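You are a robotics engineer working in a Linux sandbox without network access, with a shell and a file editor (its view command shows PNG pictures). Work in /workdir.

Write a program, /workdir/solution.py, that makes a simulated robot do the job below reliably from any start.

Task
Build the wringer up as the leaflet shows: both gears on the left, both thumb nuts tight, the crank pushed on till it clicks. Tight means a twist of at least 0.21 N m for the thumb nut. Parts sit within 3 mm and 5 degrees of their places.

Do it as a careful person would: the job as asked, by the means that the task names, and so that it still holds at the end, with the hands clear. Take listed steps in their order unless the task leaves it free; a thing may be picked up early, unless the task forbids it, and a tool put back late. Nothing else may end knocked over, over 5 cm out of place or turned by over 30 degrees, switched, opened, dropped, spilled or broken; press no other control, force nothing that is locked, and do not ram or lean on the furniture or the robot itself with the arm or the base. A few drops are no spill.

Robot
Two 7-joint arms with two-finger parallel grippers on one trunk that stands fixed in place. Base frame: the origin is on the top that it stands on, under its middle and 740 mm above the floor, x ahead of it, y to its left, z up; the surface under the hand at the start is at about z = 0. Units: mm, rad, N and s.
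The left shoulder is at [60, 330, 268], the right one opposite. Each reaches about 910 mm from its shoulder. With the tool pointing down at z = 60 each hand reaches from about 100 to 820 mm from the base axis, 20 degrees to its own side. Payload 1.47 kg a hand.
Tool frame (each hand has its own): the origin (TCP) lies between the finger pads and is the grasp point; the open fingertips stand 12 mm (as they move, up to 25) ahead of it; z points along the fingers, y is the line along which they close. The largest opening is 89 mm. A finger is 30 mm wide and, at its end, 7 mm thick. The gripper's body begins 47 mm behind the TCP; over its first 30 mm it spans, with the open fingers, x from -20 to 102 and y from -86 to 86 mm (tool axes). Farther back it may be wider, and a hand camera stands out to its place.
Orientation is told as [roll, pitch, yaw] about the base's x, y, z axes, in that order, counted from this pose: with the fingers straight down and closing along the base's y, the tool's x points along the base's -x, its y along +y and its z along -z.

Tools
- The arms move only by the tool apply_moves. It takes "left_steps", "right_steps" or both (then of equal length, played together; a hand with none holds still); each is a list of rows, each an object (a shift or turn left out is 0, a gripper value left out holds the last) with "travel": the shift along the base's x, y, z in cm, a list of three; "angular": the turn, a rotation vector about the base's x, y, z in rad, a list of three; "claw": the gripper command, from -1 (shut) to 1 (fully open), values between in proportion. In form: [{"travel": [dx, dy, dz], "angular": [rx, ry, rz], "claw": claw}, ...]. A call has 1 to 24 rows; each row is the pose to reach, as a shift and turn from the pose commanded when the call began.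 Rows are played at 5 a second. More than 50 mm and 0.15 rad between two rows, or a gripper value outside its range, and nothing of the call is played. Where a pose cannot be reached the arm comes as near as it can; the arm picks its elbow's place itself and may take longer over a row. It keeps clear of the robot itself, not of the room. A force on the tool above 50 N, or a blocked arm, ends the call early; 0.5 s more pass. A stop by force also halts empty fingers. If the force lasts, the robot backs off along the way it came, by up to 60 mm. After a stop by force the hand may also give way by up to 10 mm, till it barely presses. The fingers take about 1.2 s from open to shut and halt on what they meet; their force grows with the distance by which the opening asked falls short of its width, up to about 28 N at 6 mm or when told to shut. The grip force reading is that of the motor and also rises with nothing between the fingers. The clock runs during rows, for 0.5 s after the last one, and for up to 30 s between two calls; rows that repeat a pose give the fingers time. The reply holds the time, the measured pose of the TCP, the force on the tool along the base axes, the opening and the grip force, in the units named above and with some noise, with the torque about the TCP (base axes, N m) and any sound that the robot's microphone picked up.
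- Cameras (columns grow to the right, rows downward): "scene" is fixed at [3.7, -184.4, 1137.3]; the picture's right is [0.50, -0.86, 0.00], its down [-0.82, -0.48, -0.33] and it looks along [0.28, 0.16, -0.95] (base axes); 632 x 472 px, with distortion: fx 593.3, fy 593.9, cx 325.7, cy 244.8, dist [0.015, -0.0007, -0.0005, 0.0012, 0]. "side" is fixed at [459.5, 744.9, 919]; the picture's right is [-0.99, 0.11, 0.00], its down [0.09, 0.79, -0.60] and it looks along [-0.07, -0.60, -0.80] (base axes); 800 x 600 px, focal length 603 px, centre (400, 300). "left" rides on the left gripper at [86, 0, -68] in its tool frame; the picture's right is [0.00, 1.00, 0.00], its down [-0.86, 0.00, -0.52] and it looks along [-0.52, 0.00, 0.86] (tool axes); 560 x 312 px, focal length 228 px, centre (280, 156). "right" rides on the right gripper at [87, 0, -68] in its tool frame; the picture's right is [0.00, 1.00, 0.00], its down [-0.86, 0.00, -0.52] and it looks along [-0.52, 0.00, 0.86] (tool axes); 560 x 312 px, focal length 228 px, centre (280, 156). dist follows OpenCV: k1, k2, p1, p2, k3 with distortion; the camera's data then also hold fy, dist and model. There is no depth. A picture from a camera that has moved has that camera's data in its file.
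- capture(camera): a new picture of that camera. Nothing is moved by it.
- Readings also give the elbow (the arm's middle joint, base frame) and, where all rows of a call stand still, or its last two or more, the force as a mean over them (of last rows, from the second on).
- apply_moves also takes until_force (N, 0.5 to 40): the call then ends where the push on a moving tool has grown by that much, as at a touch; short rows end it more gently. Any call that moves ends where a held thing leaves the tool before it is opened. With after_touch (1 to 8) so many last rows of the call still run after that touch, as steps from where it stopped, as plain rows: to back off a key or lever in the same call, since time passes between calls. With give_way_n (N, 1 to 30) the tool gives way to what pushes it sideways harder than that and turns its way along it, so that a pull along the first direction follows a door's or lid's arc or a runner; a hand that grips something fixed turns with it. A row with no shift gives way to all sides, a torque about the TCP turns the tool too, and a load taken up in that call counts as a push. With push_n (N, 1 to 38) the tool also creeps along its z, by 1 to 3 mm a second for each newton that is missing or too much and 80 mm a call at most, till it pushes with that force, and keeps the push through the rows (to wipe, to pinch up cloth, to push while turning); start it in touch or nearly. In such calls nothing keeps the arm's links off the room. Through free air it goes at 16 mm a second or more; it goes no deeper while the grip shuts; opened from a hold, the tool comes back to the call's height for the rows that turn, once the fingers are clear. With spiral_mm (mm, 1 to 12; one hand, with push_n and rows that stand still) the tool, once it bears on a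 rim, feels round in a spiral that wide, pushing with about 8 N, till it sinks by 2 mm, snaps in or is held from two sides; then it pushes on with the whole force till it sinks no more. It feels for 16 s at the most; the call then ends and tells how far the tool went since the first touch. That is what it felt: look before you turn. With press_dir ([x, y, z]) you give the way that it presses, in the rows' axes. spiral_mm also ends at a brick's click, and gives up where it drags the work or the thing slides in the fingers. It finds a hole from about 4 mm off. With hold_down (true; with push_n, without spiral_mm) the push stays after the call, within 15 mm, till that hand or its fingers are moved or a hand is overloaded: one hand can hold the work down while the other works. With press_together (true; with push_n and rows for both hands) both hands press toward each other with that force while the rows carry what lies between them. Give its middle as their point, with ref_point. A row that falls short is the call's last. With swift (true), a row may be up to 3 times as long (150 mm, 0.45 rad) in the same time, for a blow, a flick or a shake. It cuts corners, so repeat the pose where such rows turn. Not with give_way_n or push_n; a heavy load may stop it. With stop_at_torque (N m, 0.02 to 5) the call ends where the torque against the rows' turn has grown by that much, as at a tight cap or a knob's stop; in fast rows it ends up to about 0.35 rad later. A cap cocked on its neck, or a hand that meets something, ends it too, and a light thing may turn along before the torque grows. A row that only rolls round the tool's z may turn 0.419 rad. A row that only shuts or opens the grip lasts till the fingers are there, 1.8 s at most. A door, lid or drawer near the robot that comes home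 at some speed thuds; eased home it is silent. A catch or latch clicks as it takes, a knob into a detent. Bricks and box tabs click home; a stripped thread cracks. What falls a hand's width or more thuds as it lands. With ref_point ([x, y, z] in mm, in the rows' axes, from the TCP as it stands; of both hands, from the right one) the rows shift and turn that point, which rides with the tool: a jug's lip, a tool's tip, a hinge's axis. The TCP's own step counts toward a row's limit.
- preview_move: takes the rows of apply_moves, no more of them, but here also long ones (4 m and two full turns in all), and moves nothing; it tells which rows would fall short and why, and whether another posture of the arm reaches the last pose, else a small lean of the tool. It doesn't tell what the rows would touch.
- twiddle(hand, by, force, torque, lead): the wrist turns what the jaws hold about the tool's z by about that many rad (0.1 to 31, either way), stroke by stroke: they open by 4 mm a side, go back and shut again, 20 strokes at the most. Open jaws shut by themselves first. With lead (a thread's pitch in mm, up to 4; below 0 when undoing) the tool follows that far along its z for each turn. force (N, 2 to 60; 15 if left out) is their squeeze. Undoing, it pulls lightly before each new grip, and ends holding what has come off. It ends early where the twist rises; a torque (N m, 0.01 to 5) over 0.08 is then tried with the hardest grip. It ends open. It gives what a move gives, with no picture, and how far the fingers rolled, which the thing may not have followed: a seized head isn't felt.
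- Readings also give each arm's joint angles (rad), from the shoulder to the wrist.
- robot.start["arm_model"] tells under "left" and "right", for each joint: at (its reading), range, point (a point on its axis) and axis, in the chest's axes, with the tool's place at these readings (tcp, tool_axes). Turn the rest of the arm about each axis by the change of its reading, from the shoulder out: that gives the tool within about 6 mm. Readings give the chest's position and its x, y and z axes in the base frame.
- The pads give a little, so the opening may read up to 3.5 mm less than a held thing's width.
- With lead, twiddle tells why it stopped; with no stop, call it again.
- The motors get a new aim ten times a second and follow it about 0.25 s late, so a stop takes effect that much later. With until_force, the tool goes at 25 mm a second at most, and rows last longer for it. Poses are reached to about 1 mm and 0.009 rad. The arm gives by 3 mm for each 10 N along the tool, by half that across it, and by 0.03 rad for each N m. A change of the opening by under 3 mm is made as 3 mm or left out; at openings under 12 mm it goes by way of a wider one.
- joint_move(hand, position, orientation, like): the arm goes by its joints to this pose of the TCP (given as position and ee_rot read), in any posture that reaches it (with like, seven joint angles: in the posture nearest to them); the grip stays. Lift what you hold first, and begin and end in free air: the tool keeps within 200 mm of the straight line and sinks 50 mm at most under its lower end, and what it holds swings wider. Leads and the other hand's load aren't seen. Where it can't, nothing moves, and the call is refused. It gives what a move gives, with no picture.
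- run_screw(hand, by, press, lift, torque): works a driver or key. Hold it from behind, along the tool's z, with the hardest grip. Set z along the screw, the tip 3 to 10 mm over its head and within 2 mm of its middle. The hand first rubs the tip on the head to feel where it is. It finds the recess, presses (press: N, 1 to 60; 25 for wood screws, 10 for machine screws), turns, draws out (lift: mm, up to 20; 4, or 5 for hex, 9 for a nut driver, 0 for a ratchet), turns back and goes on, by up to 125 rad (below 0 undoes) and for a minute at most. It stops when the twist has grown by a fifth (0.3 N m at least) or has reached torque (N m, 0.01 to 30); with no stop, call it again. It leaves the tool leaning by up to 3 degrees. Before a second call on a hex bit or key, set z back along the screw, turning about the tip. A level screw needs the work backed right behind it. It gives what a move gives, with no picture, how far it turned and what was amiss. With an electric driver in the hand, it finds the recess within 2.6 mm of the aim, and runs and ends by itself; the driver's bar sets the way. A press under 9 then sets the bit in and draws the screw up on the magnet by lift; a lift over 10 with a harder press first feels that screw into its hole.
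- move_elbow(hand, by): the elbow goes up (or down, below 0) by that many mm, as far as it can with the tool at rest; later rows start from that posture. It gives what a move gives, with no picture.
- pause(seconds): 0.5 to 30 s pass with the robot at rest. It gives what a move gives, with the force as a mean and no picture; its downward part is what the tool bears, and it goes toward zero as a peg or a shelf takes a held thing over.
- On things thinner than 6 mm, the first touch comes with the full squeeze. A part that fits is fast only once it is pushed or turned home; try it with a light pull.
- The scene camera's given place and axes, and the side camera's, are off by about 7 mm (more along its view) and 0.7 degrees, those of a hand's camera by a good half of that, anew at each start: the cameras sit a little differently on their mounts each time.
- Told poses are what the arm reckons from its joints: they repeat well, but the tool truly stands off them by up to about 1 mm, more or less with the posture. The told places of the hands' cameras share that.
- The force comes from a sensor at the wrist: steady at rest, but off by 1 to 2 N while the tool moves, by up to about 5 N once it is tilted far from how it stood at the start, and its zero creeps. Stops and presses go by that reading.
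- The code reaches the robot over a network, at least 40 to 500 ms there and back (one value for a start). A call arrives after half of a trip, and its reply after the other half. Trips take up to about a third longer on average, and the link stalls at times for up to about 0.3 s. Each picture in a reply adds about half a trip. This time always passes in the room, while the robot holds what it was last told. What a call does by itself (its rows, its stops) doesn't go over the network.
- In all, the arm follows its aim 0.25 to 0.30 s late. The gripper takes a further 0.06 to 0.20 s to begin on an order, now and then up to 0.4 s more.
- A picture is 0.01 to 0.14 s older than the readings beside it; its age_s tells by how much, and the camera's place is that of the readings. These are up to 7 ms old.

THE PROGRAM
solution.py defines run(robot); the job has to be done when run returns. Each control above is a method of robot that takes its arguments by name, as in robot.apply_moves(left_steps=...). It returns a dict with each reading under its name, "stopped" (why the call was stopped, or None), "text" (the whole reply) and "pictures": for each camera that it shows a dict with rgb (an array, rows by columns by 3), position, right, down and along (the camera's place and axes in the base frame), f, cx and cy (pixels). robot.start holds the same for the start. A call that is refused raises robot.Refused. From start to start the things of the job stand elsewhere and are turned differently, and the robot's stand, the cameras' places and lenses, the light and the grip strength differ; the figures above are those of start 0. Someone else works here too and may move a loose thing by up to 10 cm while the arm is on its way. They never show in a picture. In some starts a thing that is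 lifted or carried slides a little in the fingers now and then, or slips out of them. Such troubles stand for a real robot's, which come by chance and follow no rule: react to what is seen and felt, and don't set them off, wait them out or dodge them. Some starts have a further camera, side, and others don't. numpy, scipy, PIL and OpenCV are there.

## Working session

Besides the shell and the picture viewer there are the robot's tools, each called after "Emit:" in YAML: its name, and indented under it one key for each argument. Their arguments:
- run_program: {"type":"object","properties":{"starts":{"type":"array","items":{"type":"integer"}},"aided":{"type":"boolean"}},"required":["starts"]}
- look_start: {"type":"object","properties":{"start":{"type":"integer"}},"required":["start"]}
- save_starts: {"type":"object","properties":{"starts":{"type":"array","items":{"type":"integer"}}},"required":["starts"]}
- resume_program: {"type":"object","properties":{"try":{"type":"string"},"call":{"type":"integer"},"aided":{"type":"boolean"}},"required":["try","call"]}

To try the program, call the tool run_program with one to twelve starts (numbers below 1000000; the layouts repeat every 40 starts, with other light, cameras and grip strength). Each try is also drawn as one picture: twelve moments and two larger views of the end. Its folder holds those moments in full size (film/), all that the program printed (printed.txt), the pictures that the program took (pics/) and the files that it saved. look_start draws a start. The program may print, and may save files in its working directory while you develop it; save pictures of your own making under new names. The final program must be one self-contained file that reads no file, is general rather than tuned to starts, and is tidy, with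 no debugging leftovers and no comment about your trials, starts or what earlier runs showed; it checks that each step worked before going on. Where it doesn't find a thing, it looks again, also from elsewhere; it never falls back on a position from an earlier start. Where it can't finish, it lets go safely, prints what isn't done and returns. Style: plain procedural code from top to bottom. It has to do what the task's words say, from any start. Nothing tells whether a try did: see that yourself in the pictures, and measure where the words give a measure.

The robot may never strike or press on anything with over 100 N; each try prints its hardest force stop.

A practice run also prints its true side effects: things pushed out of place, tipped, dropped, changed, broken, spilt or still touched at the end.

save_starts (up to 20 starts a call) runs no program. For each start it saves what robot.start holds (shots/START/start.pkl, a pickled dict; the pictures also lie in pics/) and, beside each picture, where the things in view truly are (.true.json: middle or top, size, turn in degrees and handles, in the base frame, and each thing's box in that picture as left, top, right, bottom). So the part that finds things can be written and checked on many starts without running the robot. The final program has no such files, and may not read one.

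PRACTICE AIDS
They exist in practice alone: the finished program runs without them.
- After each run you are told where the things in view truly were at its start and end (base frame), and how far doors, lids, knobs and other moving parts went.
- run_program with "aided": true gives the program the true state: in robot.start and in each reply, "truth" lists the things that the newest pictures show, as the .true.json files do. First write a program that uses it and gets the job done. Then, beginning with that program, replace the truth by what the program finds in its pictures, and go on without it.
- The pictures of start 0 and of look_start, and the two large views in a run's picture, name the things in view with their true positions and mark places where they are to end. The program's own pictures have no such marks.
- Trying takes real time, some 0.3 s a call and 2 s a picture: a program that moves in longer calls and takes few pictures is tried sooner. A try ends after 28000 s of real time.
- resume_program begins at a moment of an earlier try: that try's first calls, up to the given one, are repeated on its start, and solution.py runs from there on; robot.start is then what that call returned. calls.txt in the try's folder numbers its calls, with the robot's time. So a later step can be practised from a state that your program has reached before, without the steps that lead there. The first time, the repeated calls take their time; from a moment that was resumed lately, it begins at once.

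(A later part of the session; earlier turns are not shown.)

```bash
cd /workdir && ls && wc -l src/*.py dev.py && cat src/00_head.py src/10_geom.py src/20_parts.py
```

```text
__pycache__
armfit.py
build.sh
c1.py
cal.pkl
carve.py
carve2.py
colstat.py
dev.py
ed.py
exp.py
frameP.pkl
grid.py
kin0.py
leaf.py
lg.sh
lib.py
maps.py
meas.py
mframe.py
mparts.py
o1.txt
o2.txt
pics
rp.py
runs
shots
show.py
solution.py
src
start0
stats.py
t_cal.py
t_cal2.py
t_close.py
t_crop.py
t_det.py
t_map.py
t_meas.py
t_ortho.py
t_plan.py
t_plan0.py
t_route.py
t_view.py
t_x.py
tri.py
v
vox.pkl
x1.py
x2.py
x3.py
x4.py
x5.py
xlib.py
   36 src/00_head.py
  183 src/10_geom.py
  152 src/20_parts.py
  244 src/30_arm.py
  144 src/35_move.py
  319 src/40_see.py
  213 src/45_map.py
  184 src/50_hold.py
  144 src/60_fit.py
   26 src/70_run.py
   88 dev.py
 1733 total
"""Builds the bench wringer in the order of its leaflet.

The hand cameras find the frame and the parts and fit solid models to their edges. One hand carries
each part to just above its place, both cameras measure it there against the frame, and it goes in
under a force guard. Lengths are in mm, poses are 4 x 4 matrices in the base frame.
"""
import contextlib
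import functools
import itertools
from types import SimpleNamespace as Record

import cv2
import numpy as np
from scipy.ndimage import map_coordinates
from scipy.sparse.csgraph import shortest_path
from scipy.spatial.transform import Rotation

HANDS = ("left", "right")
OTHER = {"left": "right", "right": "left"}
X, Y, Z = np.eye(3)
FINGERS_DOWN = np.diag([-1.0, 1.0, -1.0])
WIDE_OPEN = 89.0
EDGE_STEP = 1.2
MAP_CELL = 2.5
WORK_SPAN = 570
BOTH = (1, -1)
PAIRS = list(itertools.product(BOTH, BOTH))
HOLE, STEEL, DARK, GREEN, BRASS, BLUE, RED, ORANGE, TAN, CREAM, WHITE = range(11)

world = Record()


class Setback(Exception):
    """A move or a step did not work out."""


# ---------------------------------------------------------------- poses and solids

def pose(position=(0, 0, 0), rotation=np.eye(3)):
    matrix = np.eye(4)
    matrix[:3, :3], matrix[:3, 3] = rotation, position
    return matrix


def shift(x=0, y=0, z=0):
    return pose((x, y, z))


def turn(axis, degrees):
    return pose(rotation=Rotation.from_rotvec(np.radians(degrees) * np.asarray(axis, float)).as_matrix())


def unit(vectors):
    vectors = np.asarray(vectors, float)
    return vectors / np.maximum(np.linalg.norm(vectors, axis=-1, keepdims=True), 1e-9)


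def invert(matrix):
    return pose(-matrix[:3, 3] @ matrix[:3, :3], matrix[:3, :3].T)


def carry(matrix, points):
    return points @ matrix[:3, :3].T + matrix[:3, 3]


def nudge(matrix, change):
    """The pose after a shift and a turn in its own axes."""
    return matrix @ pose(change[:3], Rotation.from_rotvec(change[3:]).as_matrix())


def difference(start, end):
    """The shift and the rotation vector, in base axes, from one pose to another."""
    return end[:3, 3] - start[:3, 3], Rotation.from_matrix(end[:3, :3] @ start[:3, :3].T).as_rotvec()


def apart(first, second):
    return float(np.linalg.norm(first[:3, 3] - second[:3, 3]))


def blend(start, end, share):
    travel, spin = difference(start, end)
    return pose(start[:3, 3] + share * travel, Rotation.from_rotvec(share * spin).as_matrix() @ start[:3, :3])


def squared_up(columns):
    left, _, right = np.linalg.svd(np.column_stack(columns))
    return left @ right


def box(x0, x1, y0, y1, z0, z1, tint):
    low, high = np.array([x0, y0, z0], float), np.array([x1, y1, z1], float)
    return [*(low + high) / 2, *np.abs(high - low) / 2, -1, tint]


def rod(axis, a, b, radius, start, end, tint):
    """A cylinder along axis 0, 1 or 2; a and b are its other two coordinates."""
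    return [*np.insert([float(a), b], axis, (start + end) / 2),
            *np.insert([float(radius), radius], axis, abs(end - start) / 2), axis, tint]


def solid(pieces):
    rows = np.array(pieces, float)
    centre, half, axis = rows[:, :3], rows[:, 3:6], rows[:, 6].astype(int)
    return Record(centre=centre, half=half, axis=axis, tint=rows[:, 7].astype(int),
                  round=(axis[:, None] >= 0) & (axis[:, None] != np.arange(3)),
                  low=(centre - half).min(0), high=(centre + half).max(0), balls=None, creases=None, hulls=None)


def distance(shape, points):
    """Signed distance of points from a solid, in the solid's own axes."""
    offset = np.abs(points[:, None] - shape.centre)
    radial = np.sqrt((offset ** 2 * shape.round).sum(2, keepdims=True))
    over = np.where(shape.round, radial, offset) - shape.half
    outside = (np.maximum(over, 0) ** 2 * np.where(shape.round, 0.5, 1)).sum(2)
    return (np.sqrt(outside) + np.minimum(over.max(2), 0)).min(1)


def crossing(start, ray):
    """Where rays enter and leave the cube of half side one."""
    near, far = (-1 - start) / ray, (1 - start) / ray
    return np.maximum(np.minimum(near, far).max(-1), 0), np.minimum(np.maximum(near, far).min(-1), 1)


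def blocked(shape, eye, points, grow=-0.2):
    """Which points the solid hides from the eye."""
    ray, size = eye - points + 1e-9, (shape.high - shape.low) / 2 + grow
    hit = np.less(*crossing((points - (shape.high + shape.low) / 2) / size, ray / size))
    half = np.maximum(shape.half + grow, 0.01)
    start, ray = (points[hit, None] - shape.centre) / half, ray[hit, None] / half
    enter, leave = crossing(start, ray)
    a, b = (ray * ray * shape.round).sum(2) + 1e-12, (ray * start * shape.round).sum(2)
    gap = b * b - a * ((start * start * shape.round).sum(2) - 1)
    root = np.sqrt(np.maximum(gap, 0))
    hit[hit] = ((gap > 0) & (np.maximum(enter, (-b - root) / a) < np.minimum(leave, (-b + root) / a))).any(1)
    return hit


def balls(shape):
    """Rows of x, y, z and radius that fill a solid."""
    if shape.balls is None:
        rows = []
        for centre, half, curved, tint in zip(shape.centre, shape.half, shape.round, shape.tint):
            radius = half.min()
            if tint != HOLE:
                counts = np.ceil(2 * (half - radius) / max(1.4 * radius, 7)).astype(int) + 1
                grid = np.array(list(itertools.product(
                    *(np.linspace(radius - h, h - radius, n) for h, n in zip(half, counts)))))
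                reach = np.linalg.norm(grid * curved, axis=1, keepdims=True)
                grid = np.where(curved, grid * np.minimum(1, (half - radius) / np.maximum(reach, 1e-6)), grid)
                rows += [[*(centre + point), radius] for point in grid]
        shape.balls = np.array(rows)
    return shape.balls


def hulls(shape):
    """For each piece, 24 points that span it."""
    if shape.hulls is None:
        ring = np.radians(np.arange(24) // 2 * 30)
        drum = np.column_stack([np.tile(BOTH, 12), np.cos(ring), np.sin(ring)])
        cube = np.array(list(itertools.product(BOTH, repeat=3)) * 3)
        shape.hulls = np.array([centre + half * (cube if axis < 0 else np.roll(drum, axis, 1))
                                for centre, half, axis in zip(shape.centre, shape.half, shape.axis)])
    return shape.hulls


def spaced(half):
    count = max(int(2 * half / EDGE_STEP), 1)
    return ((np.arange(count) + 0.5) / count * 2 - 1)[:, None] * half


def edge_rows(points, along, outward, tint):
    return np.column_stack([points, *np.broadcast_arrays(along, outward, points)[:2], np.full(len(points), tint)])


def creases(shape):
    """Rows of point, direction, outward direction and tint along the solid's sharp edges."""
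    if shape.creases is None:
        rows = []
        for centre, half, axis, tint in zip(shape.centre, shape.half, shape.axis, shape.tint):
            lines = []
            for index in range(3):
                along, first, second = np.roll(np.eye(3), -index, 0)
                if axis < 0:
                    lines += [(centre + spaced(half[index]) * along + (a * first + b * second) * half,
                               along, a * first, b * second) for a, b in PAIRS]
                elif axis == index:
                    angles = spaced(np.pi * (half @ first)) / (half @ first)
                    radial = np.cos(angles) * first + np.sin(angles) * second
                    lines += [(centre + (radial + end * along) * half, np.cross(along, radial), radial, end * along)
                              for end in BOTH]
            for points, along, first, second in lines:
                sharp = sum(distance(shape, points + 0.08 * (a * first + b * second)) < 0 for a, b in PAIRS) == 1
                outward, shade = (-first, shape.tint[0]) if tint == HOLE else (unit(first + second), tint)
                rows.append(edge_rows(points, along, outward, shade)[sharp])
        shape.creases = np.vstack(rows)
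    return shape.creases


def limbs(shape, eye):
    """The same rows along the lines where round pieces turn away from the eye."""
    rows = [np.zeros((0, 10))]
    for centre, half, axis, tint in zip(shape.centre, shape.half, shape.axis, shape.tint):
        along, first, second = np.roll(np.eye(3), -axis, 0)
        a, b = (eye - centre) @ first, (eye - centre) @ second
        if axis >= 0 and tint != HOLE and np.hypot(a, b) > 1.05 * (half @ first):
            for angle in np.arctan2(b, a) + np.array(BOTH) * np.arccos((half @ first) / np.hypot(a, b)):
                radial = np.cos(angle) * first + np.sin(angle) * second
                rows.append(edge_rows(centre + spaced(half[axis]) * along + radial * half, along, radial, tint))
    return np.vstack(rows)


def corners(shape):
    return np.array(list(itertools.product(*zip(shape.low, shape.high))))


def middle(thing):
    return carry(thing.pose, (thing.shape.low + thing.shape.high) / 2)


# ---------------------------------------------------------------- the things of the job

HALF_TURNS = [turn(Z, 0), turn(Z, 180)]
ROLLS = [turn(Y, angle) for angle in (0, 12, -12, 22, -22)]
ALL_TURNS = [turn(Z, angle) for angle in range(0, 360, 30)]


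def fingertip(width):
    """How far the fingertips stand ahead of the TCP at this opening."""
    return np.sqrt(55 ** 2 - (width / 2 - 9) ** 2) - 30


@functools.cache
def gripper(width, camera=True):
    tip, pad = fingertip(width), width / 2
    swing = np.arcsin((pad - 9) / 55) + 0.42
    pieces = []
    for side in BOTH:
        root, joint = np.array([pad + 11, tip - 45]), np.array([pad + 26, tip - 61])
        knuckle = np.array([35 + 51 * np.sin(swing), -91 + 51 * np.cos(swing)])
        pieces += [box(-15.5, 15.5, side * pad, side * (pad + 7.5), tip - 39, tip, DARK),
                   box(-8.5, 8.5, side * (pad + 4), side * (pad + 13.5), tip - 45, tip - 10, DARK),
                   rod(0, side * root[0], root[1], 6.5, -13, 13, DARK)]
        pieces += [rod(0, side * y, z, 8, -8, 8, DARK)
                   for y, z in ((root + joint) / 2, joint, (joint + knuckle) / 2, knuckle)]
    pieces += [box(-21, 21, -52, 52, -59, -47, WHITE), box(-27, 27, -54, 54, -107, -53, WHITE),
               box(-38, 38, -50, 50, -165, -89, WHITE), box(-62, -32, -20, 20, -125, -83, DARK)]
    if camera:
        pieces += [box(72, 108, -16, 16, -100, -63, DARK), box(36, 80, -10, 10, -132, -95, DARK)]
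    return solid(pieces)


def grasp(tips, closing, approach, width):
    """A way to hold a part: the tool's pose in the part's axes, with the fingertips' middle at tips."""
    closing, approach = unit(closing), unit(approach)
    axes = np.column_stack([np.cross(closing, approach), closing, approach])
    return Record(pose=pose(np.asarray(tips) - approach * fingertip(width), axes), width=width)


def from_above(height, width, raised):
    """Grasps across y with the fingertips at a height: upright, and leaning with the tips raised by so much."""
    return [grasp((0, 0, height + raised * abs(side)), Y, 0.36 * side * X - Z, width) for side in (0, *BOTH)]


def channel(height):
    """The four flanges by which a fork or a block rides on the posts."""
    return [box(a * 11, a * 18, b * 8, b * 11.5, 0, height, BRASS) for a, b in PAIRS]


def roller(tint, shaft_end):
    return [rod(1, 0, 0, 18, -95, 95, tint), rod(1, 0, 0, 6, -shaft_end, 125, STEEL),
            rod(1, 0, 0, 18.5, 124, 134, STEEL)]


def kind(name, tint, pieces, grasps=(), count=1, rests=(), twins=HALF_TURNS[:1], turns=360, rack=0,
         pinches=(), ready=-Z):
    """A kind of thing, in the axes that it has in the wringer.

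    grasps are those that can fit it; rests are the directions that can point down when it lies,
    from the usual one on, and ready is the one that it is fitted from; twins are the turns that leave it as it is; turns is
    the range in degrees over which it looks different; rack is the height of its rack; pinches are
    the middle, the direction and the width of each pair of faces that the pads can hold.
    """
    return Record(name=name, tint=tint, shape=solid(pieces), grasps=list(grasps), count=count,
                  rests=[unit(down) for down in rests or [-Z]], twins=twins, turns=turns, rack=rack,
                  pinches=list(pinches), ready=ready)


FRAME = kind("frame", GREEN, [box(-62, 62, -126, 126, 0, 10, GREEN)] + [
    piece for s in BOTH for piece in (
        box(-27, 27, s * 103, s * 117, 9, 76, GREEN), box(-25, 25, s * 91.5, s * 95.5, 9, 15, GREEN),
        box(s * 43.5, s * 47.5, -60, 60, 9, 15, GREEN), rod(2, 20, s * 110, 4, 159, 182, STEEL),
        rod(2, -20, s * 110, 4, 159, 173, STEEL))] + [
    piece for a, s in PAIRS for piece in (
        box(a * 13, a * 27, s * 103, s * 117, 75, 160, GREEN), box(a * 26, a * 76, s * 103, s * 117, 74, 88, GREEN),
        rod(2, a * 58, s * 110, 3, 87, 100, STEEL))])
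LEAFLET = kind("leaflet", WHITE, [box(0, 3, -210, 210, 0, 299, WHITE)], rests=[(0.47, 0, -0.883)])
LEAFLET_STAND = solid([box(z * 0.53 - 5, 195, -212, 212, z, z + 27, WHITE) for z in range(0, 265, 27)])
CRADLE = solid([box(-27, 27, s * 52, s * 68, -30, 0, DARK) for s in BOTH] + [box(-37, 37, -70, 70, -30, -25, DARK)])
RACK = solid([box(-36, 36, s * 58, s * 76, -12, -0.5, DARK) for s in BOTH] + [box(-36, 36, -70, 70, -12, -8, DARK)])

PAN = kind("drip pan", WHITE,
           [box(-41, 41, -89, 89, 0, 2.5, WHITE)] + [box(s * 39, s * 42, -90, 90, 0, 20, WHITE) for s in BOTH]
           + [box(-42, 42, s * 87, s * 90, 0, 20, WHITE) for s in BOTH],
           [grasp((40.5, -12 * s, 7.5), s * X, -Z, 3) for s in BOTH], twins=HALF_TURNS, turns=180,
           pinches=[((s * 40.5, 0, 13), X, 3) for s in BOTH] + [((0, s * 88.5, 13), Y, 3) for s in BOTH])
FORK = kind("bearing fork", BRASS,
            [box(-12, 12, -11.5, 11.5, 0, 6, BRASS)] + [box(s * 7, s * 12, -11.5, 11.5, 0, 50, BRASS) for s in BOTH]
            + channel(50), from_above(39.5, 23, 1), count=2, rests=[-Z, X, Y, Z], twins=HALF_TURNS,
            turns=180, pinches=[((0, 0, 25), Y, 23), ((0, 0, 25), X, 36)])
ROLLER_GRASPS = [grasp((0, -10 * s, -8), s * X, -Z, 36) for s in BOTH]
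DRIVEN = kind("driven roller", ORANGE, roller(ORANGE, 143), ROLLER_GRASPS, twins=ROLLS, rack=12,
              pinches=[((0, 0, 0), X, 36)])
TOP = kind("top roller", CREAM, roller(CREAM, 126), ROLLER_GRASPS, twins=ROLLS, rack=12,
           pinches=[((0, 0, 0), X, 36)])
BLOCK = kind("pressure block", BRASS,
             [box(-12, 12, -11.5, 11.5, 0, 12, BRASS), rod(2, 0, 0, 4, 11, 22, STEEL)] + channel(12),
             from_above(6, 23, 1.5), count=2, rests=[-Z, X, Y], twins=HALF_TURNS, turns=180,
             pinches=[((0, 0, 7), Y, 23), ((0, 0, 7), X, 36)])
SPRING = kind("pressure spring", BLUE, [rod(2, 0, 0, 8.2, 1.8, 16.2, BLUE), rod(2, 0, 0, 6.2, 0, 18, BLUE)],
              from_above(10.5, 17, 0), count=2, rests=[-Z, X], twins=ALL_TURNS, turns=0,
              pinches=[((0, 0, 9), Y, 17)])
BAR = kind("top bar", RED,
           [box(-28, 28, -122, 122, 0, 10, RED)] + [rod(2, a * 20, s * 110, 5, -0.12, 10.12, HOLE) for a, s in PAIRS],
           [grasp((0, 0, 0), s * X, -Z, 56) for s in BOTH], turns=180, rack=12,
           pinches=[((0, 0, 5), X, 56)])
NUT = kind("thumb nut", BRASS, [rod(2, 0, 0, 13.7, 0, 13, BRASS), rod(2, 0, 0, 4, -0.12, 13.12, HOLE)],
           [grasp((0, 0, 3), Y, -Z, 27)], count=2, rests=[-Z, X], twins=ALL_TURNS, turns=0,
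           pinches=[((0, 0, 6.5), Y, 27)])
BOARD = kind("feed board", TAN,
             [box(-21, 21, -122, 122, 0, 8, TAN)] + [rod(2, 0, s * 110, 4, -0.12, 8.12, HOLE) for s in BOTH],
             [grasp((0, 0, 2.5), s * X, -Z, 42) for s in BOTH], count=2, rests=[-Z, (1, 0, -1.8), (-1, 0, -1.8)],
             turns=180, rack=12, pinches=[((0, 0, 4), X, 42)])
CRANK = kind("crank", RED,
             [rod(1, 0, 0, 12, -22, 0, RED), box(-6.4, 6.4, -18.8, -5.8, -70, 0, RED),
              rod(1, 0, -70, 10, -19.5, -2, RED), rod(1, 0, -70, 8.6, -32, -19, DARK),
              rod(1, 0, -70, 9.9, -45, -31, DARK), rod(1, 0, -70, 11, -66, -44, DARK),
              rod(1, 0, -70, 7.5, -70, -65, DARK)],
             [grasp((0, -1 - 15.5 * np.sin(lean) - 3, -4 * np.sin(lean)), X, (0, np.cos(lean), -np.sin(lean)), 24)
              for lean in (0.2, 0.35, 0.5)],
             rests=[X, -X, Y], ready=Y, pinches=[((0, -55, -70), Z, 23), ((0, -11, 0), X, 24)])
FAMILIES = [BOARD], [BAR], [DRIVEN], [TOP], [PAN], [CRANK], [FORK, BLOCK, NUT], [SPRING]
KINDS = sum(FAMILIES, [])




def step(name, kind, seat, clear, entry, way=Z, release=None, push=10):
    """A step of the leaflet, in the frame's axes.

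    The part is let go at release, which is its seat unless told. It comes there along the way, first
    stopping so many mm off to be clear of the frame, and again just before its entry.
    """
    return Record(name=name, kind=kind, seat=seat, release=seat if release is None else release, way=way,
                  stops=(clear, (clear + entry) / 2, entry, entry / 2, 0), push=push)


SIDES = (("left", 110), ("right", -110))
BOARD_LEAN = 24
STEPS = [
    step("drip pan", PAN, shift(0, 0, 10), 205, 12),
    *(step(f"{side} bearing fork", FORK, shift(0, y, 76), 135, 90) for side, y in SIDES),
    step("driven roller", DRIVEN, shift(0, 0, 88), 135, 52),
    step("top roller", TOP, shift(0, 0, 124), 100, 16),
    *(step(f"{side} pressure block", BLOCK, shift(0, y, 130), 73, 28, release=shift(0, y, 138)) for side, y in SIDES),
    *(step(f"{side} spring", SPRING, shift(0, y, 142), 70, 22) for side, y in SIDES),
    step("top bar", BAR, shift(0, 0, 160), 52, 28),
    *(step(f"{side} thumb nut", NUT, shift(20, y, 170), 32, 6, release=shift(20, y, 182), push=5) for side, y in SIDES),
    *(step(f"{side} feed board", BOARD, shift(s * 58, 0, 88), 130, 12, turn(Y, s * BOARD_LEAN)[:3, 2],
           shift(s * 58, 0, 100) @ turn(Y, s * BOARD_LEAN) @ shift(z=-3), 6)
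      for side, s in (("near", -1), ("far", 1))),
    step("crank", CRANK, shift(0, -124, 88), 70, 26, -Y, push=38)]
```

```bash
cd /workdir && cat src/30_arm.py src/35_move.py
```

```text
# ---------------------------------------------------------------- the arms and the room that they need

# Link, place from the shoulder with all joints at zero, and radius; the left arm is the mirror image.
ARM_BALLS = np.array([
    (0, 0, 0, -290, 68), (0, 0, 0, -230, 47), (0, 0, 0, -190, 47), (0, 0, 0, -150, 47), (1, 0, 0, -100, 47),
    (1, 0, 5, -50, 51), (1, 0, 10, 0, 56), (2, 0, 68, 0, 57), (2, 0, 66, 55, 56), (2, 0, 55, 110, 55),
    (2, 0, 15, 155, 50), (2, 0, 0, 190, 48), (3, 5, 0, 225, 48), (3, 45, 10, 280, 55), (4, 52, -50, 293, 48),
    (4, 35, -52, 345, 46), (4, 0, -45, 395, 45), (4, -25, -5, 430, 47), (4, -25, 0, 465, 43),
    (5, -25, -20, 510, 32), (5, -25, -48, 550, 27), (5, -25, -48, 590, 28), (5, -25, -35, 635, 42),
    (6, -25, 20, 635, 45), (6, -65, 0, 632, 43), (6, -101, 0, 635, 45), (6, -101, 0, 675, 43),
    (6, -101, 0, 710, 41)])
ARM_LINKS = ARM_BALLS[:, 0]
MAST = solid([rod(2, 0, 0, 60, 0, 160, DARK), box(-90, 35, -45, 45, 150, 260, DARK)]
             + [rod(2, -25 - 0.25 * (z - 204), 0, 35, z - 40, z + 40, DARK) for z in range(280, 720, 80)]
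             + [box(-250, 120, -260, 260, 760, 1200, DARK)])
CLUTTER = Record(shape=solid([box(-200, 1200, -1500, 1500, -50, 45, DARK)]), pose=np.eye(4))
TRANSIT_GAP = 20
ARM_GAP = 25


def model_arm(start, hand):
    model, chest = start["arm_model"][hand], np.array(start["chest position"])
    axes, points = unit(model["axis"]), np.array(model["point"]) + chest
    twists = np.zeros((7, 4, 4))
    twists[:, :3, :3] = [np.cross(np.eye(3), axis) for axis in axes]
    twists[:, :3, 3] = np.cross(points, axes)
    arm = Record(axes=axes, points=points, twists=twists, at=np.array(model["at"]), shoulder=points[1],
                 limits=np.array(model["range"]).T, tool=pose(model["tcp"] + chest, squared_up(model["tool_axes"])))
    places = ARM_BALLS[:, 1:4] * [1, -np.sign(arm.shoulder[1]), 1] + arm.shoulder
    upright = link_poses(arm, np.zeros((1, 7)))[0]
    arm.balls = np.array([[*carry(invert(upright[link]), place), 1] for link, place in zip(ARM_LINKS, places)])
    return arm


def link_poses(arm, joints):
    angles = (joints - arm.at)[:, :, None, None]
    steps = np.eye(4) + np.sin(angles) * arm.twists + (1 - np.cos(angles)) * (arm.twists @ arm.twists)
    links = np.tile(np.eye(4), (len(joints), 8, 1, 1))
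    for index in range(7):
        links[:, index + 1] = links[:, index] @ steps[:, index]
    return links


def tool_poses(arm, joints):
    return link_poses(arm, joints)[:, 7] @ arm.tool


def jacobians(arm, joints):
    links = link_poses(arm, joints)
    tools = links[:, 7] @ arm.tool
    axes = (links[:, :7, :3, :3] @ arm.axes[:, :, None])[..., 0]
    points = (links[:, :7, :3, :3] @ arm.points[:, :, None])[..., 0] + links[:, :7, :3, 3]
    return tools, np.concatenate([np.cross(axes, tools[:, None, :3, 3] - points) / 300, axes], 2)


def solve(arm, target, joints, rounds, wrap=False):
    """Moves each row of joints the shortest way to the tool pose; also tells which got there in good shape."""
    for _ in range(rounds):
        tools, columns = jacobians(arm, joints)
        error = np.hstack([(target[:3, 3] - tools[:, :3, 3]) / 300,
                           Rotation.from_matrix(target[:3, :3] @ tools[:, :3, :3].transpose(0, 2, 1)).as_rotvec()])
        square = columns.transpose(0, 2, 1) @ columns
        there = np.abs(error).max(1) < 1e-3
        if there.all():
            break
        step = (columns @ np.linalg.solve(square + 1e-3 * np.eye(6), error[..., None]))[..., 0]
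        joints = joints + step * np.minimum(1, 0.5 / np.maximum(np.abs(step).max(1, keepdims=True), 1e-9))
        if wrap:
            joints[:, ::2] = (joints[:, ::2] + np.pi) % (2 * np.pi) - np.pi
            joints[:, 1::2] = np.clip(joints[:, 1::2], *arm.limits[:, 1::2])
    inside = ((joints > arm.limits[0] + 0.07) & (joints < arm.limits[1] - 0.07)).all(1)
    return joints, there & inside & (np.linalg.eigvalsh(square)[:, 0] > 0.1 ** 2)


def joints_of(hand):
    return np.array(world.reading[hand + "_joint angles"])


def tool_of(hand):
    angles = Rotation.from_euler("xyz", world.reading[hand + "_ee_rot"])
    return pose(world.reading[hand + "_position"], angles.as_matrix() @ FINGERS_DOWN)


def opening_of(hand):
    return float(np.clip(world.reading[hand + "_gripper_width"], 0, WIDE_OPEN))


def hand_balls(width, load=None):
    """The balls of a gripper and of the part in it, in tool axes."""
    rows = balls(gripper(round(width)))
    if load is None:
        return rows
    held = balls(load.shape)
    return np.vstack([rows, np.column_stack([carry(load.grip, held[:, :3]), held[:, 3]])])


def placed_balls(hand, joints, rows):
    """The centres of an arm's balls, followed by those of its hand, for each row of joints; and their radii."""
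    arm = world.arms[hand]
    links = link_poses(arm, joints)
    tools = links[:, 7] @ arm.tool
    own = (links[:, ARM_LINKS] @ arm.balls[:, :, None])[..., :3, 0]
    carried = rows[:, :3] @ tools[:, :3, :3].transpose(0, 2, 1) + tools[:, None, :3, 3]
    return np.concatenate([own, carried], 1), np.concatenate([ARM_BALLS[:, 4], rows[:, 3]])


def obstacles(without=None):
    loose = [part for part in world.parts if part is not without and part.sure and part.hand is None]
    return world.fixtures + loose


def room(points, radii, things, gap=0.0):
    """How far each ball stays from the table and, beyond the gap, from the things."""
    flat, size = points.reshape(-1, 3), np.broadcast_to(radii, points.shape[:-1]).reshape(-1)
    free, size = flat[:, 2] - size, size + gap
    for thing in things:
        local = carry(invert(thing.pose), flat)
        near = np.maximum(thing.shape.low - local, local - thing.shape.high).max(1) - size < 20
        if near.any():
            free[near] = np.minimum(free[near], distance(thing.shape, local[near]) - size[near])
    return free.reshape(points.shape[:-1])


def between(points, radii, others, other_radii):
    """The least gap between two sets of balls, for each row."""
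    square = ((points ** 2).sum(-1)[..., None] + (others ** 2).sum(-1)[..., None, :]
              - 2 * points @ others.swapaxes(-1, -2))
    return (np.sqrt(np.maximum(square, 0)) - radii[:, None] - other_radii).min((-1, -2))


def hand_margins(rows):
    """The fingers may come very near to things; the rest of the hand keeps a little more."""
    return np.where((rows[:, 2] > -55) & (rows[:, 3] < 10), 0.4, 3.5)


def hand_fits(tools, rows, things, gap):
    points = np.array([carry(tool, rows[:, :3]) for tool in tools])
    return room(points, rows[:, 3] + hand_margins(rows), things, gap).min() >= 0


def other_arm(hand):
    other = OTHER[hand]
    points, radii = placed_balls(other, joints_of(other)[None], hand_balls(opening_of(other), world.load[other]))
    return points[0], radii


def slack(hand, joints, rows, things, gap, company=None):
    """How much room is left beyond what is needed, for each row of joints."""
    points, radii = placed_balls(hand, joints, rows)
    links = np.concatenate([ARM_LINKS, np.full(len(rows), 7)])
    margins = np.concatenate([np.full(len(ARM_LINKS), 14), hand_margins(rows)])
    moving = links > 1
    free = [room(points[:, moving], (radii + margins)[moving], things, gap).min(1)]
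    for far, near, need in ((links >= 5, links <= 2, 8), (links == 4, links <= 1, 5),
                            (links == 7, (links == 3) | (links == 4), 8)):
        free.append(between(points[:, far], radii[far], points[:, near], radii[near]) - need)
    free.append(between(points, radii, *(company or world.parking[OTHER[hand]].balls)) - ARM_GAP)
    return np.min(free, 0)


def posture(hand, path, rows, things, gap, company=None, spare=0.0):
    """The most comfortable joints that take the tool along the poses of path, or None.

    spare is the turn in rad that the last joint has to have left to either side.
    """
    arm = world.arms[hand]
    wrist = path[-1][:3, 3] - 247 * path[-1][:3, 2] - arm.shoulder
    if np.linalg.norm(wrist) > 725 or not hand_fits(path, rows, things, gap):
        return None
    heading = np.arctan2(wrist[1], wrist[0]) * arm.axes[0, 2]
    seeds = np.array([(heading - 0.5 * swivel, -0.2, swivel, 1.9, roll, bend, spin)
                      for swivel in (0, 0.5, -0.5, 1.3, -1.3) for spin in (-2.1, 0, 2.1)
                      for roll, bend in ((0, 1.5), (1.6, 1.2), (-1.6, 1.2), (0, -0.8))])
    joints, good = solve(arm, path[-1], seeds, 25, wrap=True)
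    track = [joints[good & (np.abs(joints[:, 6]) < arm.limits[1, 6] - spare)]]
    for target in path[-2::-1]:
        if len(track[0]):
            joints, good = solve(arm, target, track[0], 8)
            good &= np.abs(joints - track[0]).max(1) < 0.9
            track = [step[good] for step in [joints] + track]
    track = np.stack(track, 1)
    for joints in world.shunned[hand]:
        track = track[np.abs(track[:, 0] - joints).max(1) > 0.25]
    cost = (np.abs(track[:, -1]) @ [0.1, 0, 0.6, 0, 0.4, 0, 0.1] + 2 * (np.abs(track[:, -1, 4]) > 2)
            + 3 * np.maximum(0.35 - np.minimum(track - arm.limits[0], arm.limits[1] - track).min(1), 0).sum(1))
    for index in np.argsort(cost)[:20]:
        if slack(hand, track[index], rows, things, gap, company).min() >= 0:
            return Record(hand=hand, path=path, track=track[index], cost=cost[index], rows=rows)
    return None


def stride(changes):
    return np.linalg.norm(changes * [1, 1, 1, 1, 0.7, 0.7, 0.4], axis=-1)


def route(hand, goal, longest):
    """Postures from here to the goal with clear, straight joint moves between them, or None.

    longest limits the stride of the first move.
    """
    arm, start = world.arms[hand], joints_of(hand)
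    rows, company = hand_balls(opening_of(hand), world.load[hand]), other_arm(hand)
    things = obstacles() + world.unknown + [CLUTTER]
    nodes = [start, goal]
    for end, height in itertools.product((start, goal), (70, 180, 300)):
        nodes.append(solve(arm, shift(z=height) @ tool_poses(arm, end[None])[0], end[None], 10)[0][0])
    shares = world.dice.uniform(-0.1, 1.1, (300, 7))
    scatter = world.dice.normal(size=(300, 7)) * np.linspace(0.1, 0.9, 300)[:, None]
    nodes = np.clip(np.vstack([nodes, start + shares * (goal - start) + scatter]),
                    arm.limits[0] + 0.03, arm.limits[1] - 0.03)
    free = slack(hand, nodes, rows, things, TRANSIT_GAP, company)
    keep = np.flatnonzero((free >= 0) | (np.arange(len(nodes)) < 2))[:70]
    nodes, free = nodes[keep], np.minimum(free[keep], 0)
    lengths = stride(nodes[:, None] - nodes) + 0.5
    lengths[0, stride(nodes - start) > longest] = np.inf

    @functools.cache
    def clear(first, second):
        sweep = np.abs(nodes[second] - nodes[first]) @ [600, 600, 500, 500, 300, 300, 130]
        share = np.linspace(0, 1, int(sweep / 25) + 3)
        joints = nodes[first] + share[:, None] * (nodes[second] - nodes[first])
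        places = tool_poses(arm, joints)[:, :3, 3]
        if (np.linalg.norm(places - places[0] - share[:, None] * (places[-1] - places[0]), axis=1).max() > 170
                or places[:, 2].min() < min(places[0, 2], places[-1, 2]) - 35):
            return False
        covered = np.linalg.norm(places[:, None] - places[[0, -1]], axis=2)
        allowed = np.minimum((free[[first, second]] - 2 + 0.15 * covered).min(1), 0)
        return all((slack(hand, joints[part::4], rows, things, TRANSIT_GAP, company) >= allowed[part::4]).all()
                   for part in range(min(4, len(joints))))

    for _ in range(500):
        before = shortest_path(lengths, indices=0, return_predecessors=True)[1]
        if before[1] < 0:
            return None
        chain = [1]
        while chain[0]:
            chain.insert(0, before[chain[0]])
        closed = next((leg for leg in itertools.pairwise(chain) if not clear(*sorted(leg))), None)
        if closed is None:
            return nodes[chain[1:]]
        lengths[closed] = lengths[closed[::-1]] = np.inf
    return None


# ---------------------------------------------------------------- moving

def act(control, **arguments):
    """Calls a control of the robot, and notices when a carried part is gone."""
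    world.reading = getattr(world.robot, control)(**arguments)
    if control in ("joint_move", "twiddle") or world.reading["stopped"]:
        world.commanded = {hand: tool_of(hand) for hand in HANDS}
    for hand, part in world.load.items():
        if part is not None and opening_of(hand) < part.width - 6:
            let_go(part, sure=False)
            raise Setback(f"the {part.kind.name} left the {hand} hand")
    return world.reading


def let_go(part, sure):
    """Enters in the map that a part is no longer held."""
    world.load[part.hand] = None
    part.pose, part.hand, part.sure = tool_of(part.hand) @ part.grip, None, sure


def glide(hand, target, step=25.0, guard=None, **options):
    """Moves the tool in a straight line; tells whether it arrived without a stop."""
    if guard:
        options["until_force"] = guard
    while True:
        start = world.commanded[hand]
        travel, spin = difference(start, target)
        count = int(max(np.linalg.norm(travel) / step, np.linalg.norm(spin) / 0.08)) + 1
        shares = np.arange(1, min(count, 24) + 1) / count
        rows = [{"travel": (travel * share / 10).tolist(), "angular": (spin * share).tolist()} for share in shares]
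        expected = blend(start, target, shares[-1])
        stopped = act("apply_moves", **{hand + "_steps": rows}, **options)["stopped"]
        arrived = not stopped and apart(tool_of(hand), expected) < 6
        world.commanded[hand] = blend(expected, tool_of(hand), 0.3 if arrived else 1)
        if not arrived or count <= 24:
            return arrived


def set_opening(hand, width):
    claw = float(np.clip(2 * width / WIDE_OPEN - 1, -1, 1))
    act("apply_moves", **{hand + "_steps": [{"claw": claw}] * 2})


def go(plan):
    """Brings a hand by its joints to the start of a planned track, with the other arm out of the way."""
    hand, longest, refusals = plan.hand, np.inf, 0
    if between(*placed_balls(hand, plan.track, plan.rows), *other_arm(hand)).min() < ARM_GAP:
        park(OTHER[hand])
    for attempt in range(9):
        if np.abs(joints_of(hand) - plan.track[0]).max() < 0.02:
            return
        if refusals > 1 and plan is not world.parking[hand]:
            world.shunned[hand].append(plan.track[0])
            break
        stops = route(hand, plan.track[0], longest)
        if stops is None:
            if attempt == 1 and plan is not world.parking[hand]:
                park(OTHER[hand])
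            continue
        for joints, tool in zip(stops, tool_poses(world.arms[hand], stops)):
            angles = Rotation.from_matrix(tool[:3, :3] @ FINGERS_DOWN).as_euler("xyz")
            try:
                reply = act("joint_move", hand=hand, position=tool[:3, 3].tolist(), orientation=angles.tolist(),
                            like=joints.tolist())
            except world.robot.Refused:
                longest = max(0.6 * stride(joints - joints_of(hand)), 0.45)
                refusals += np.allclose(joints, plan.track[0])
                break
            longest = np.inf
            if reply["stopped"]:
                raise Setback(f"the {hand} arm was stopped on its way: {reply['stopped']}")
        else:
            return
    raise Setback(f"no clear way for the {hand} arm")


def park(hand):
    go(world.parking[hand])


def plan_parking(hand):
    shoulder = world.arms[hand].shoulder
    side = np.sign(shoulder[1])
    tool = pose(shoulder + [190, side * 240, 130], FINGERS_DOWN)
    rows, company = hand_balls(WIDE_OPEN), (world.arms[OTHER[hand]].shoulder[None], np.zeros(1))
    plans = [posture(hand, [tool @ turn(Z, angle)], rows, [], TRANSIT_GAP, company) for angle in (90, -90, 180)]
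    plan = min(filter(None, plans), key=lambda plan: plan.cost)
    points, radii = placed_balls(hand, plan.track, np.zeros((0, 4)))
    return Record(**vars(plan), balls=(points[0], radii))


def camera_pose(target, reach, heading, dip, roll=0):
    """A camera that looks at the target from a distance, along a heading and so many degrees downward."""
    level = pose(rotation=np.column_stack([-Y, -Z, X]))
    return pose(target) @ turn(Z, heading) @ turn(Y, dip) @ level @ turn(Z, roll) @ shift(z=-reach)


def aim(hand, camera, company=None):
    """A plan that puts a hand's camera at this pose, or None."""
    tool = camera @ invert(world.lenses[hand] @ world.mounts[hand])
    return posture(hand, [tool], hand_balls(WIDE_OPEN), obstacles() + world.unknown + [CLUTTER], TRANSIT_GAP, company)


def aims(hand, target, stances, company=None):
    """The plans that look at a target from all round, for pairs of distance and dip."""
    cameras = [camera_pose(target, reach, heading, dip, roll)
               for (reach, dip), heading, roll in itertools.product(stances, range(0, 360, 45), (0, 180))]
    return list(filter(None, (aim(hand, camera, company) for camera in cameras)))


def effort(plan):
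    return plan.cost + 0.15 * np.abs(plan.track[0] - joints_of(plan.hand)).max()


def go_to_any(plans):
    """Opens the hand at the first of these plans that can be reached; gives that hand in a list, or none."""
    for plan in plans[:4]:
        with contextlib.suppress(Setback):
            go(plan)
            if opening_of(plan.hand) < WIDE_OPEN - 4:
                set_opening(plan.hand, WIDE_OPEN)
            return [plan.hand]
    return []


def view_from(plans):
    return snap(*go_to_any(plans))


def wake_up(robot):
    start = robot.start
    world.robot, world.reading, world.dice = robot, start, np.random.default_rng(0)
    world.arms = {hand: model_arm(start, hand) for hand in HANDS}
    world.mounts, world.load = {hand: np.eye(4) for hand in HANDS}, dict.fromkeys(HANDS)
    world.lenses = {hand: invert(tool_of(hand)) @ told_camera(start["pictures"][hand]) for hand in HANDS}
    world.optics = {hand: {"focal": picture["f"], "centre": np.array([picture["cx"], picture["cy"]]) - 0.5,
                           "size": np.array(picture["rgb"].shape[1::-1])}
                    for hand, picture in start["pictures"].items()}
    world.parts, world.racks, world.unknown, world.fixtures = [], [], [], [Record(shape=MAST, pose=np.eye(4))]
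    world.way_out, world.shunned = dict.fromkeys(HANDS), {hand: [] for hand in HANDS}
    world.commanded = {hand: tool_of(hand) for hand in HANDS}
    world.parking = {hand: plan_parking(hand) for hand in HANDS}
```

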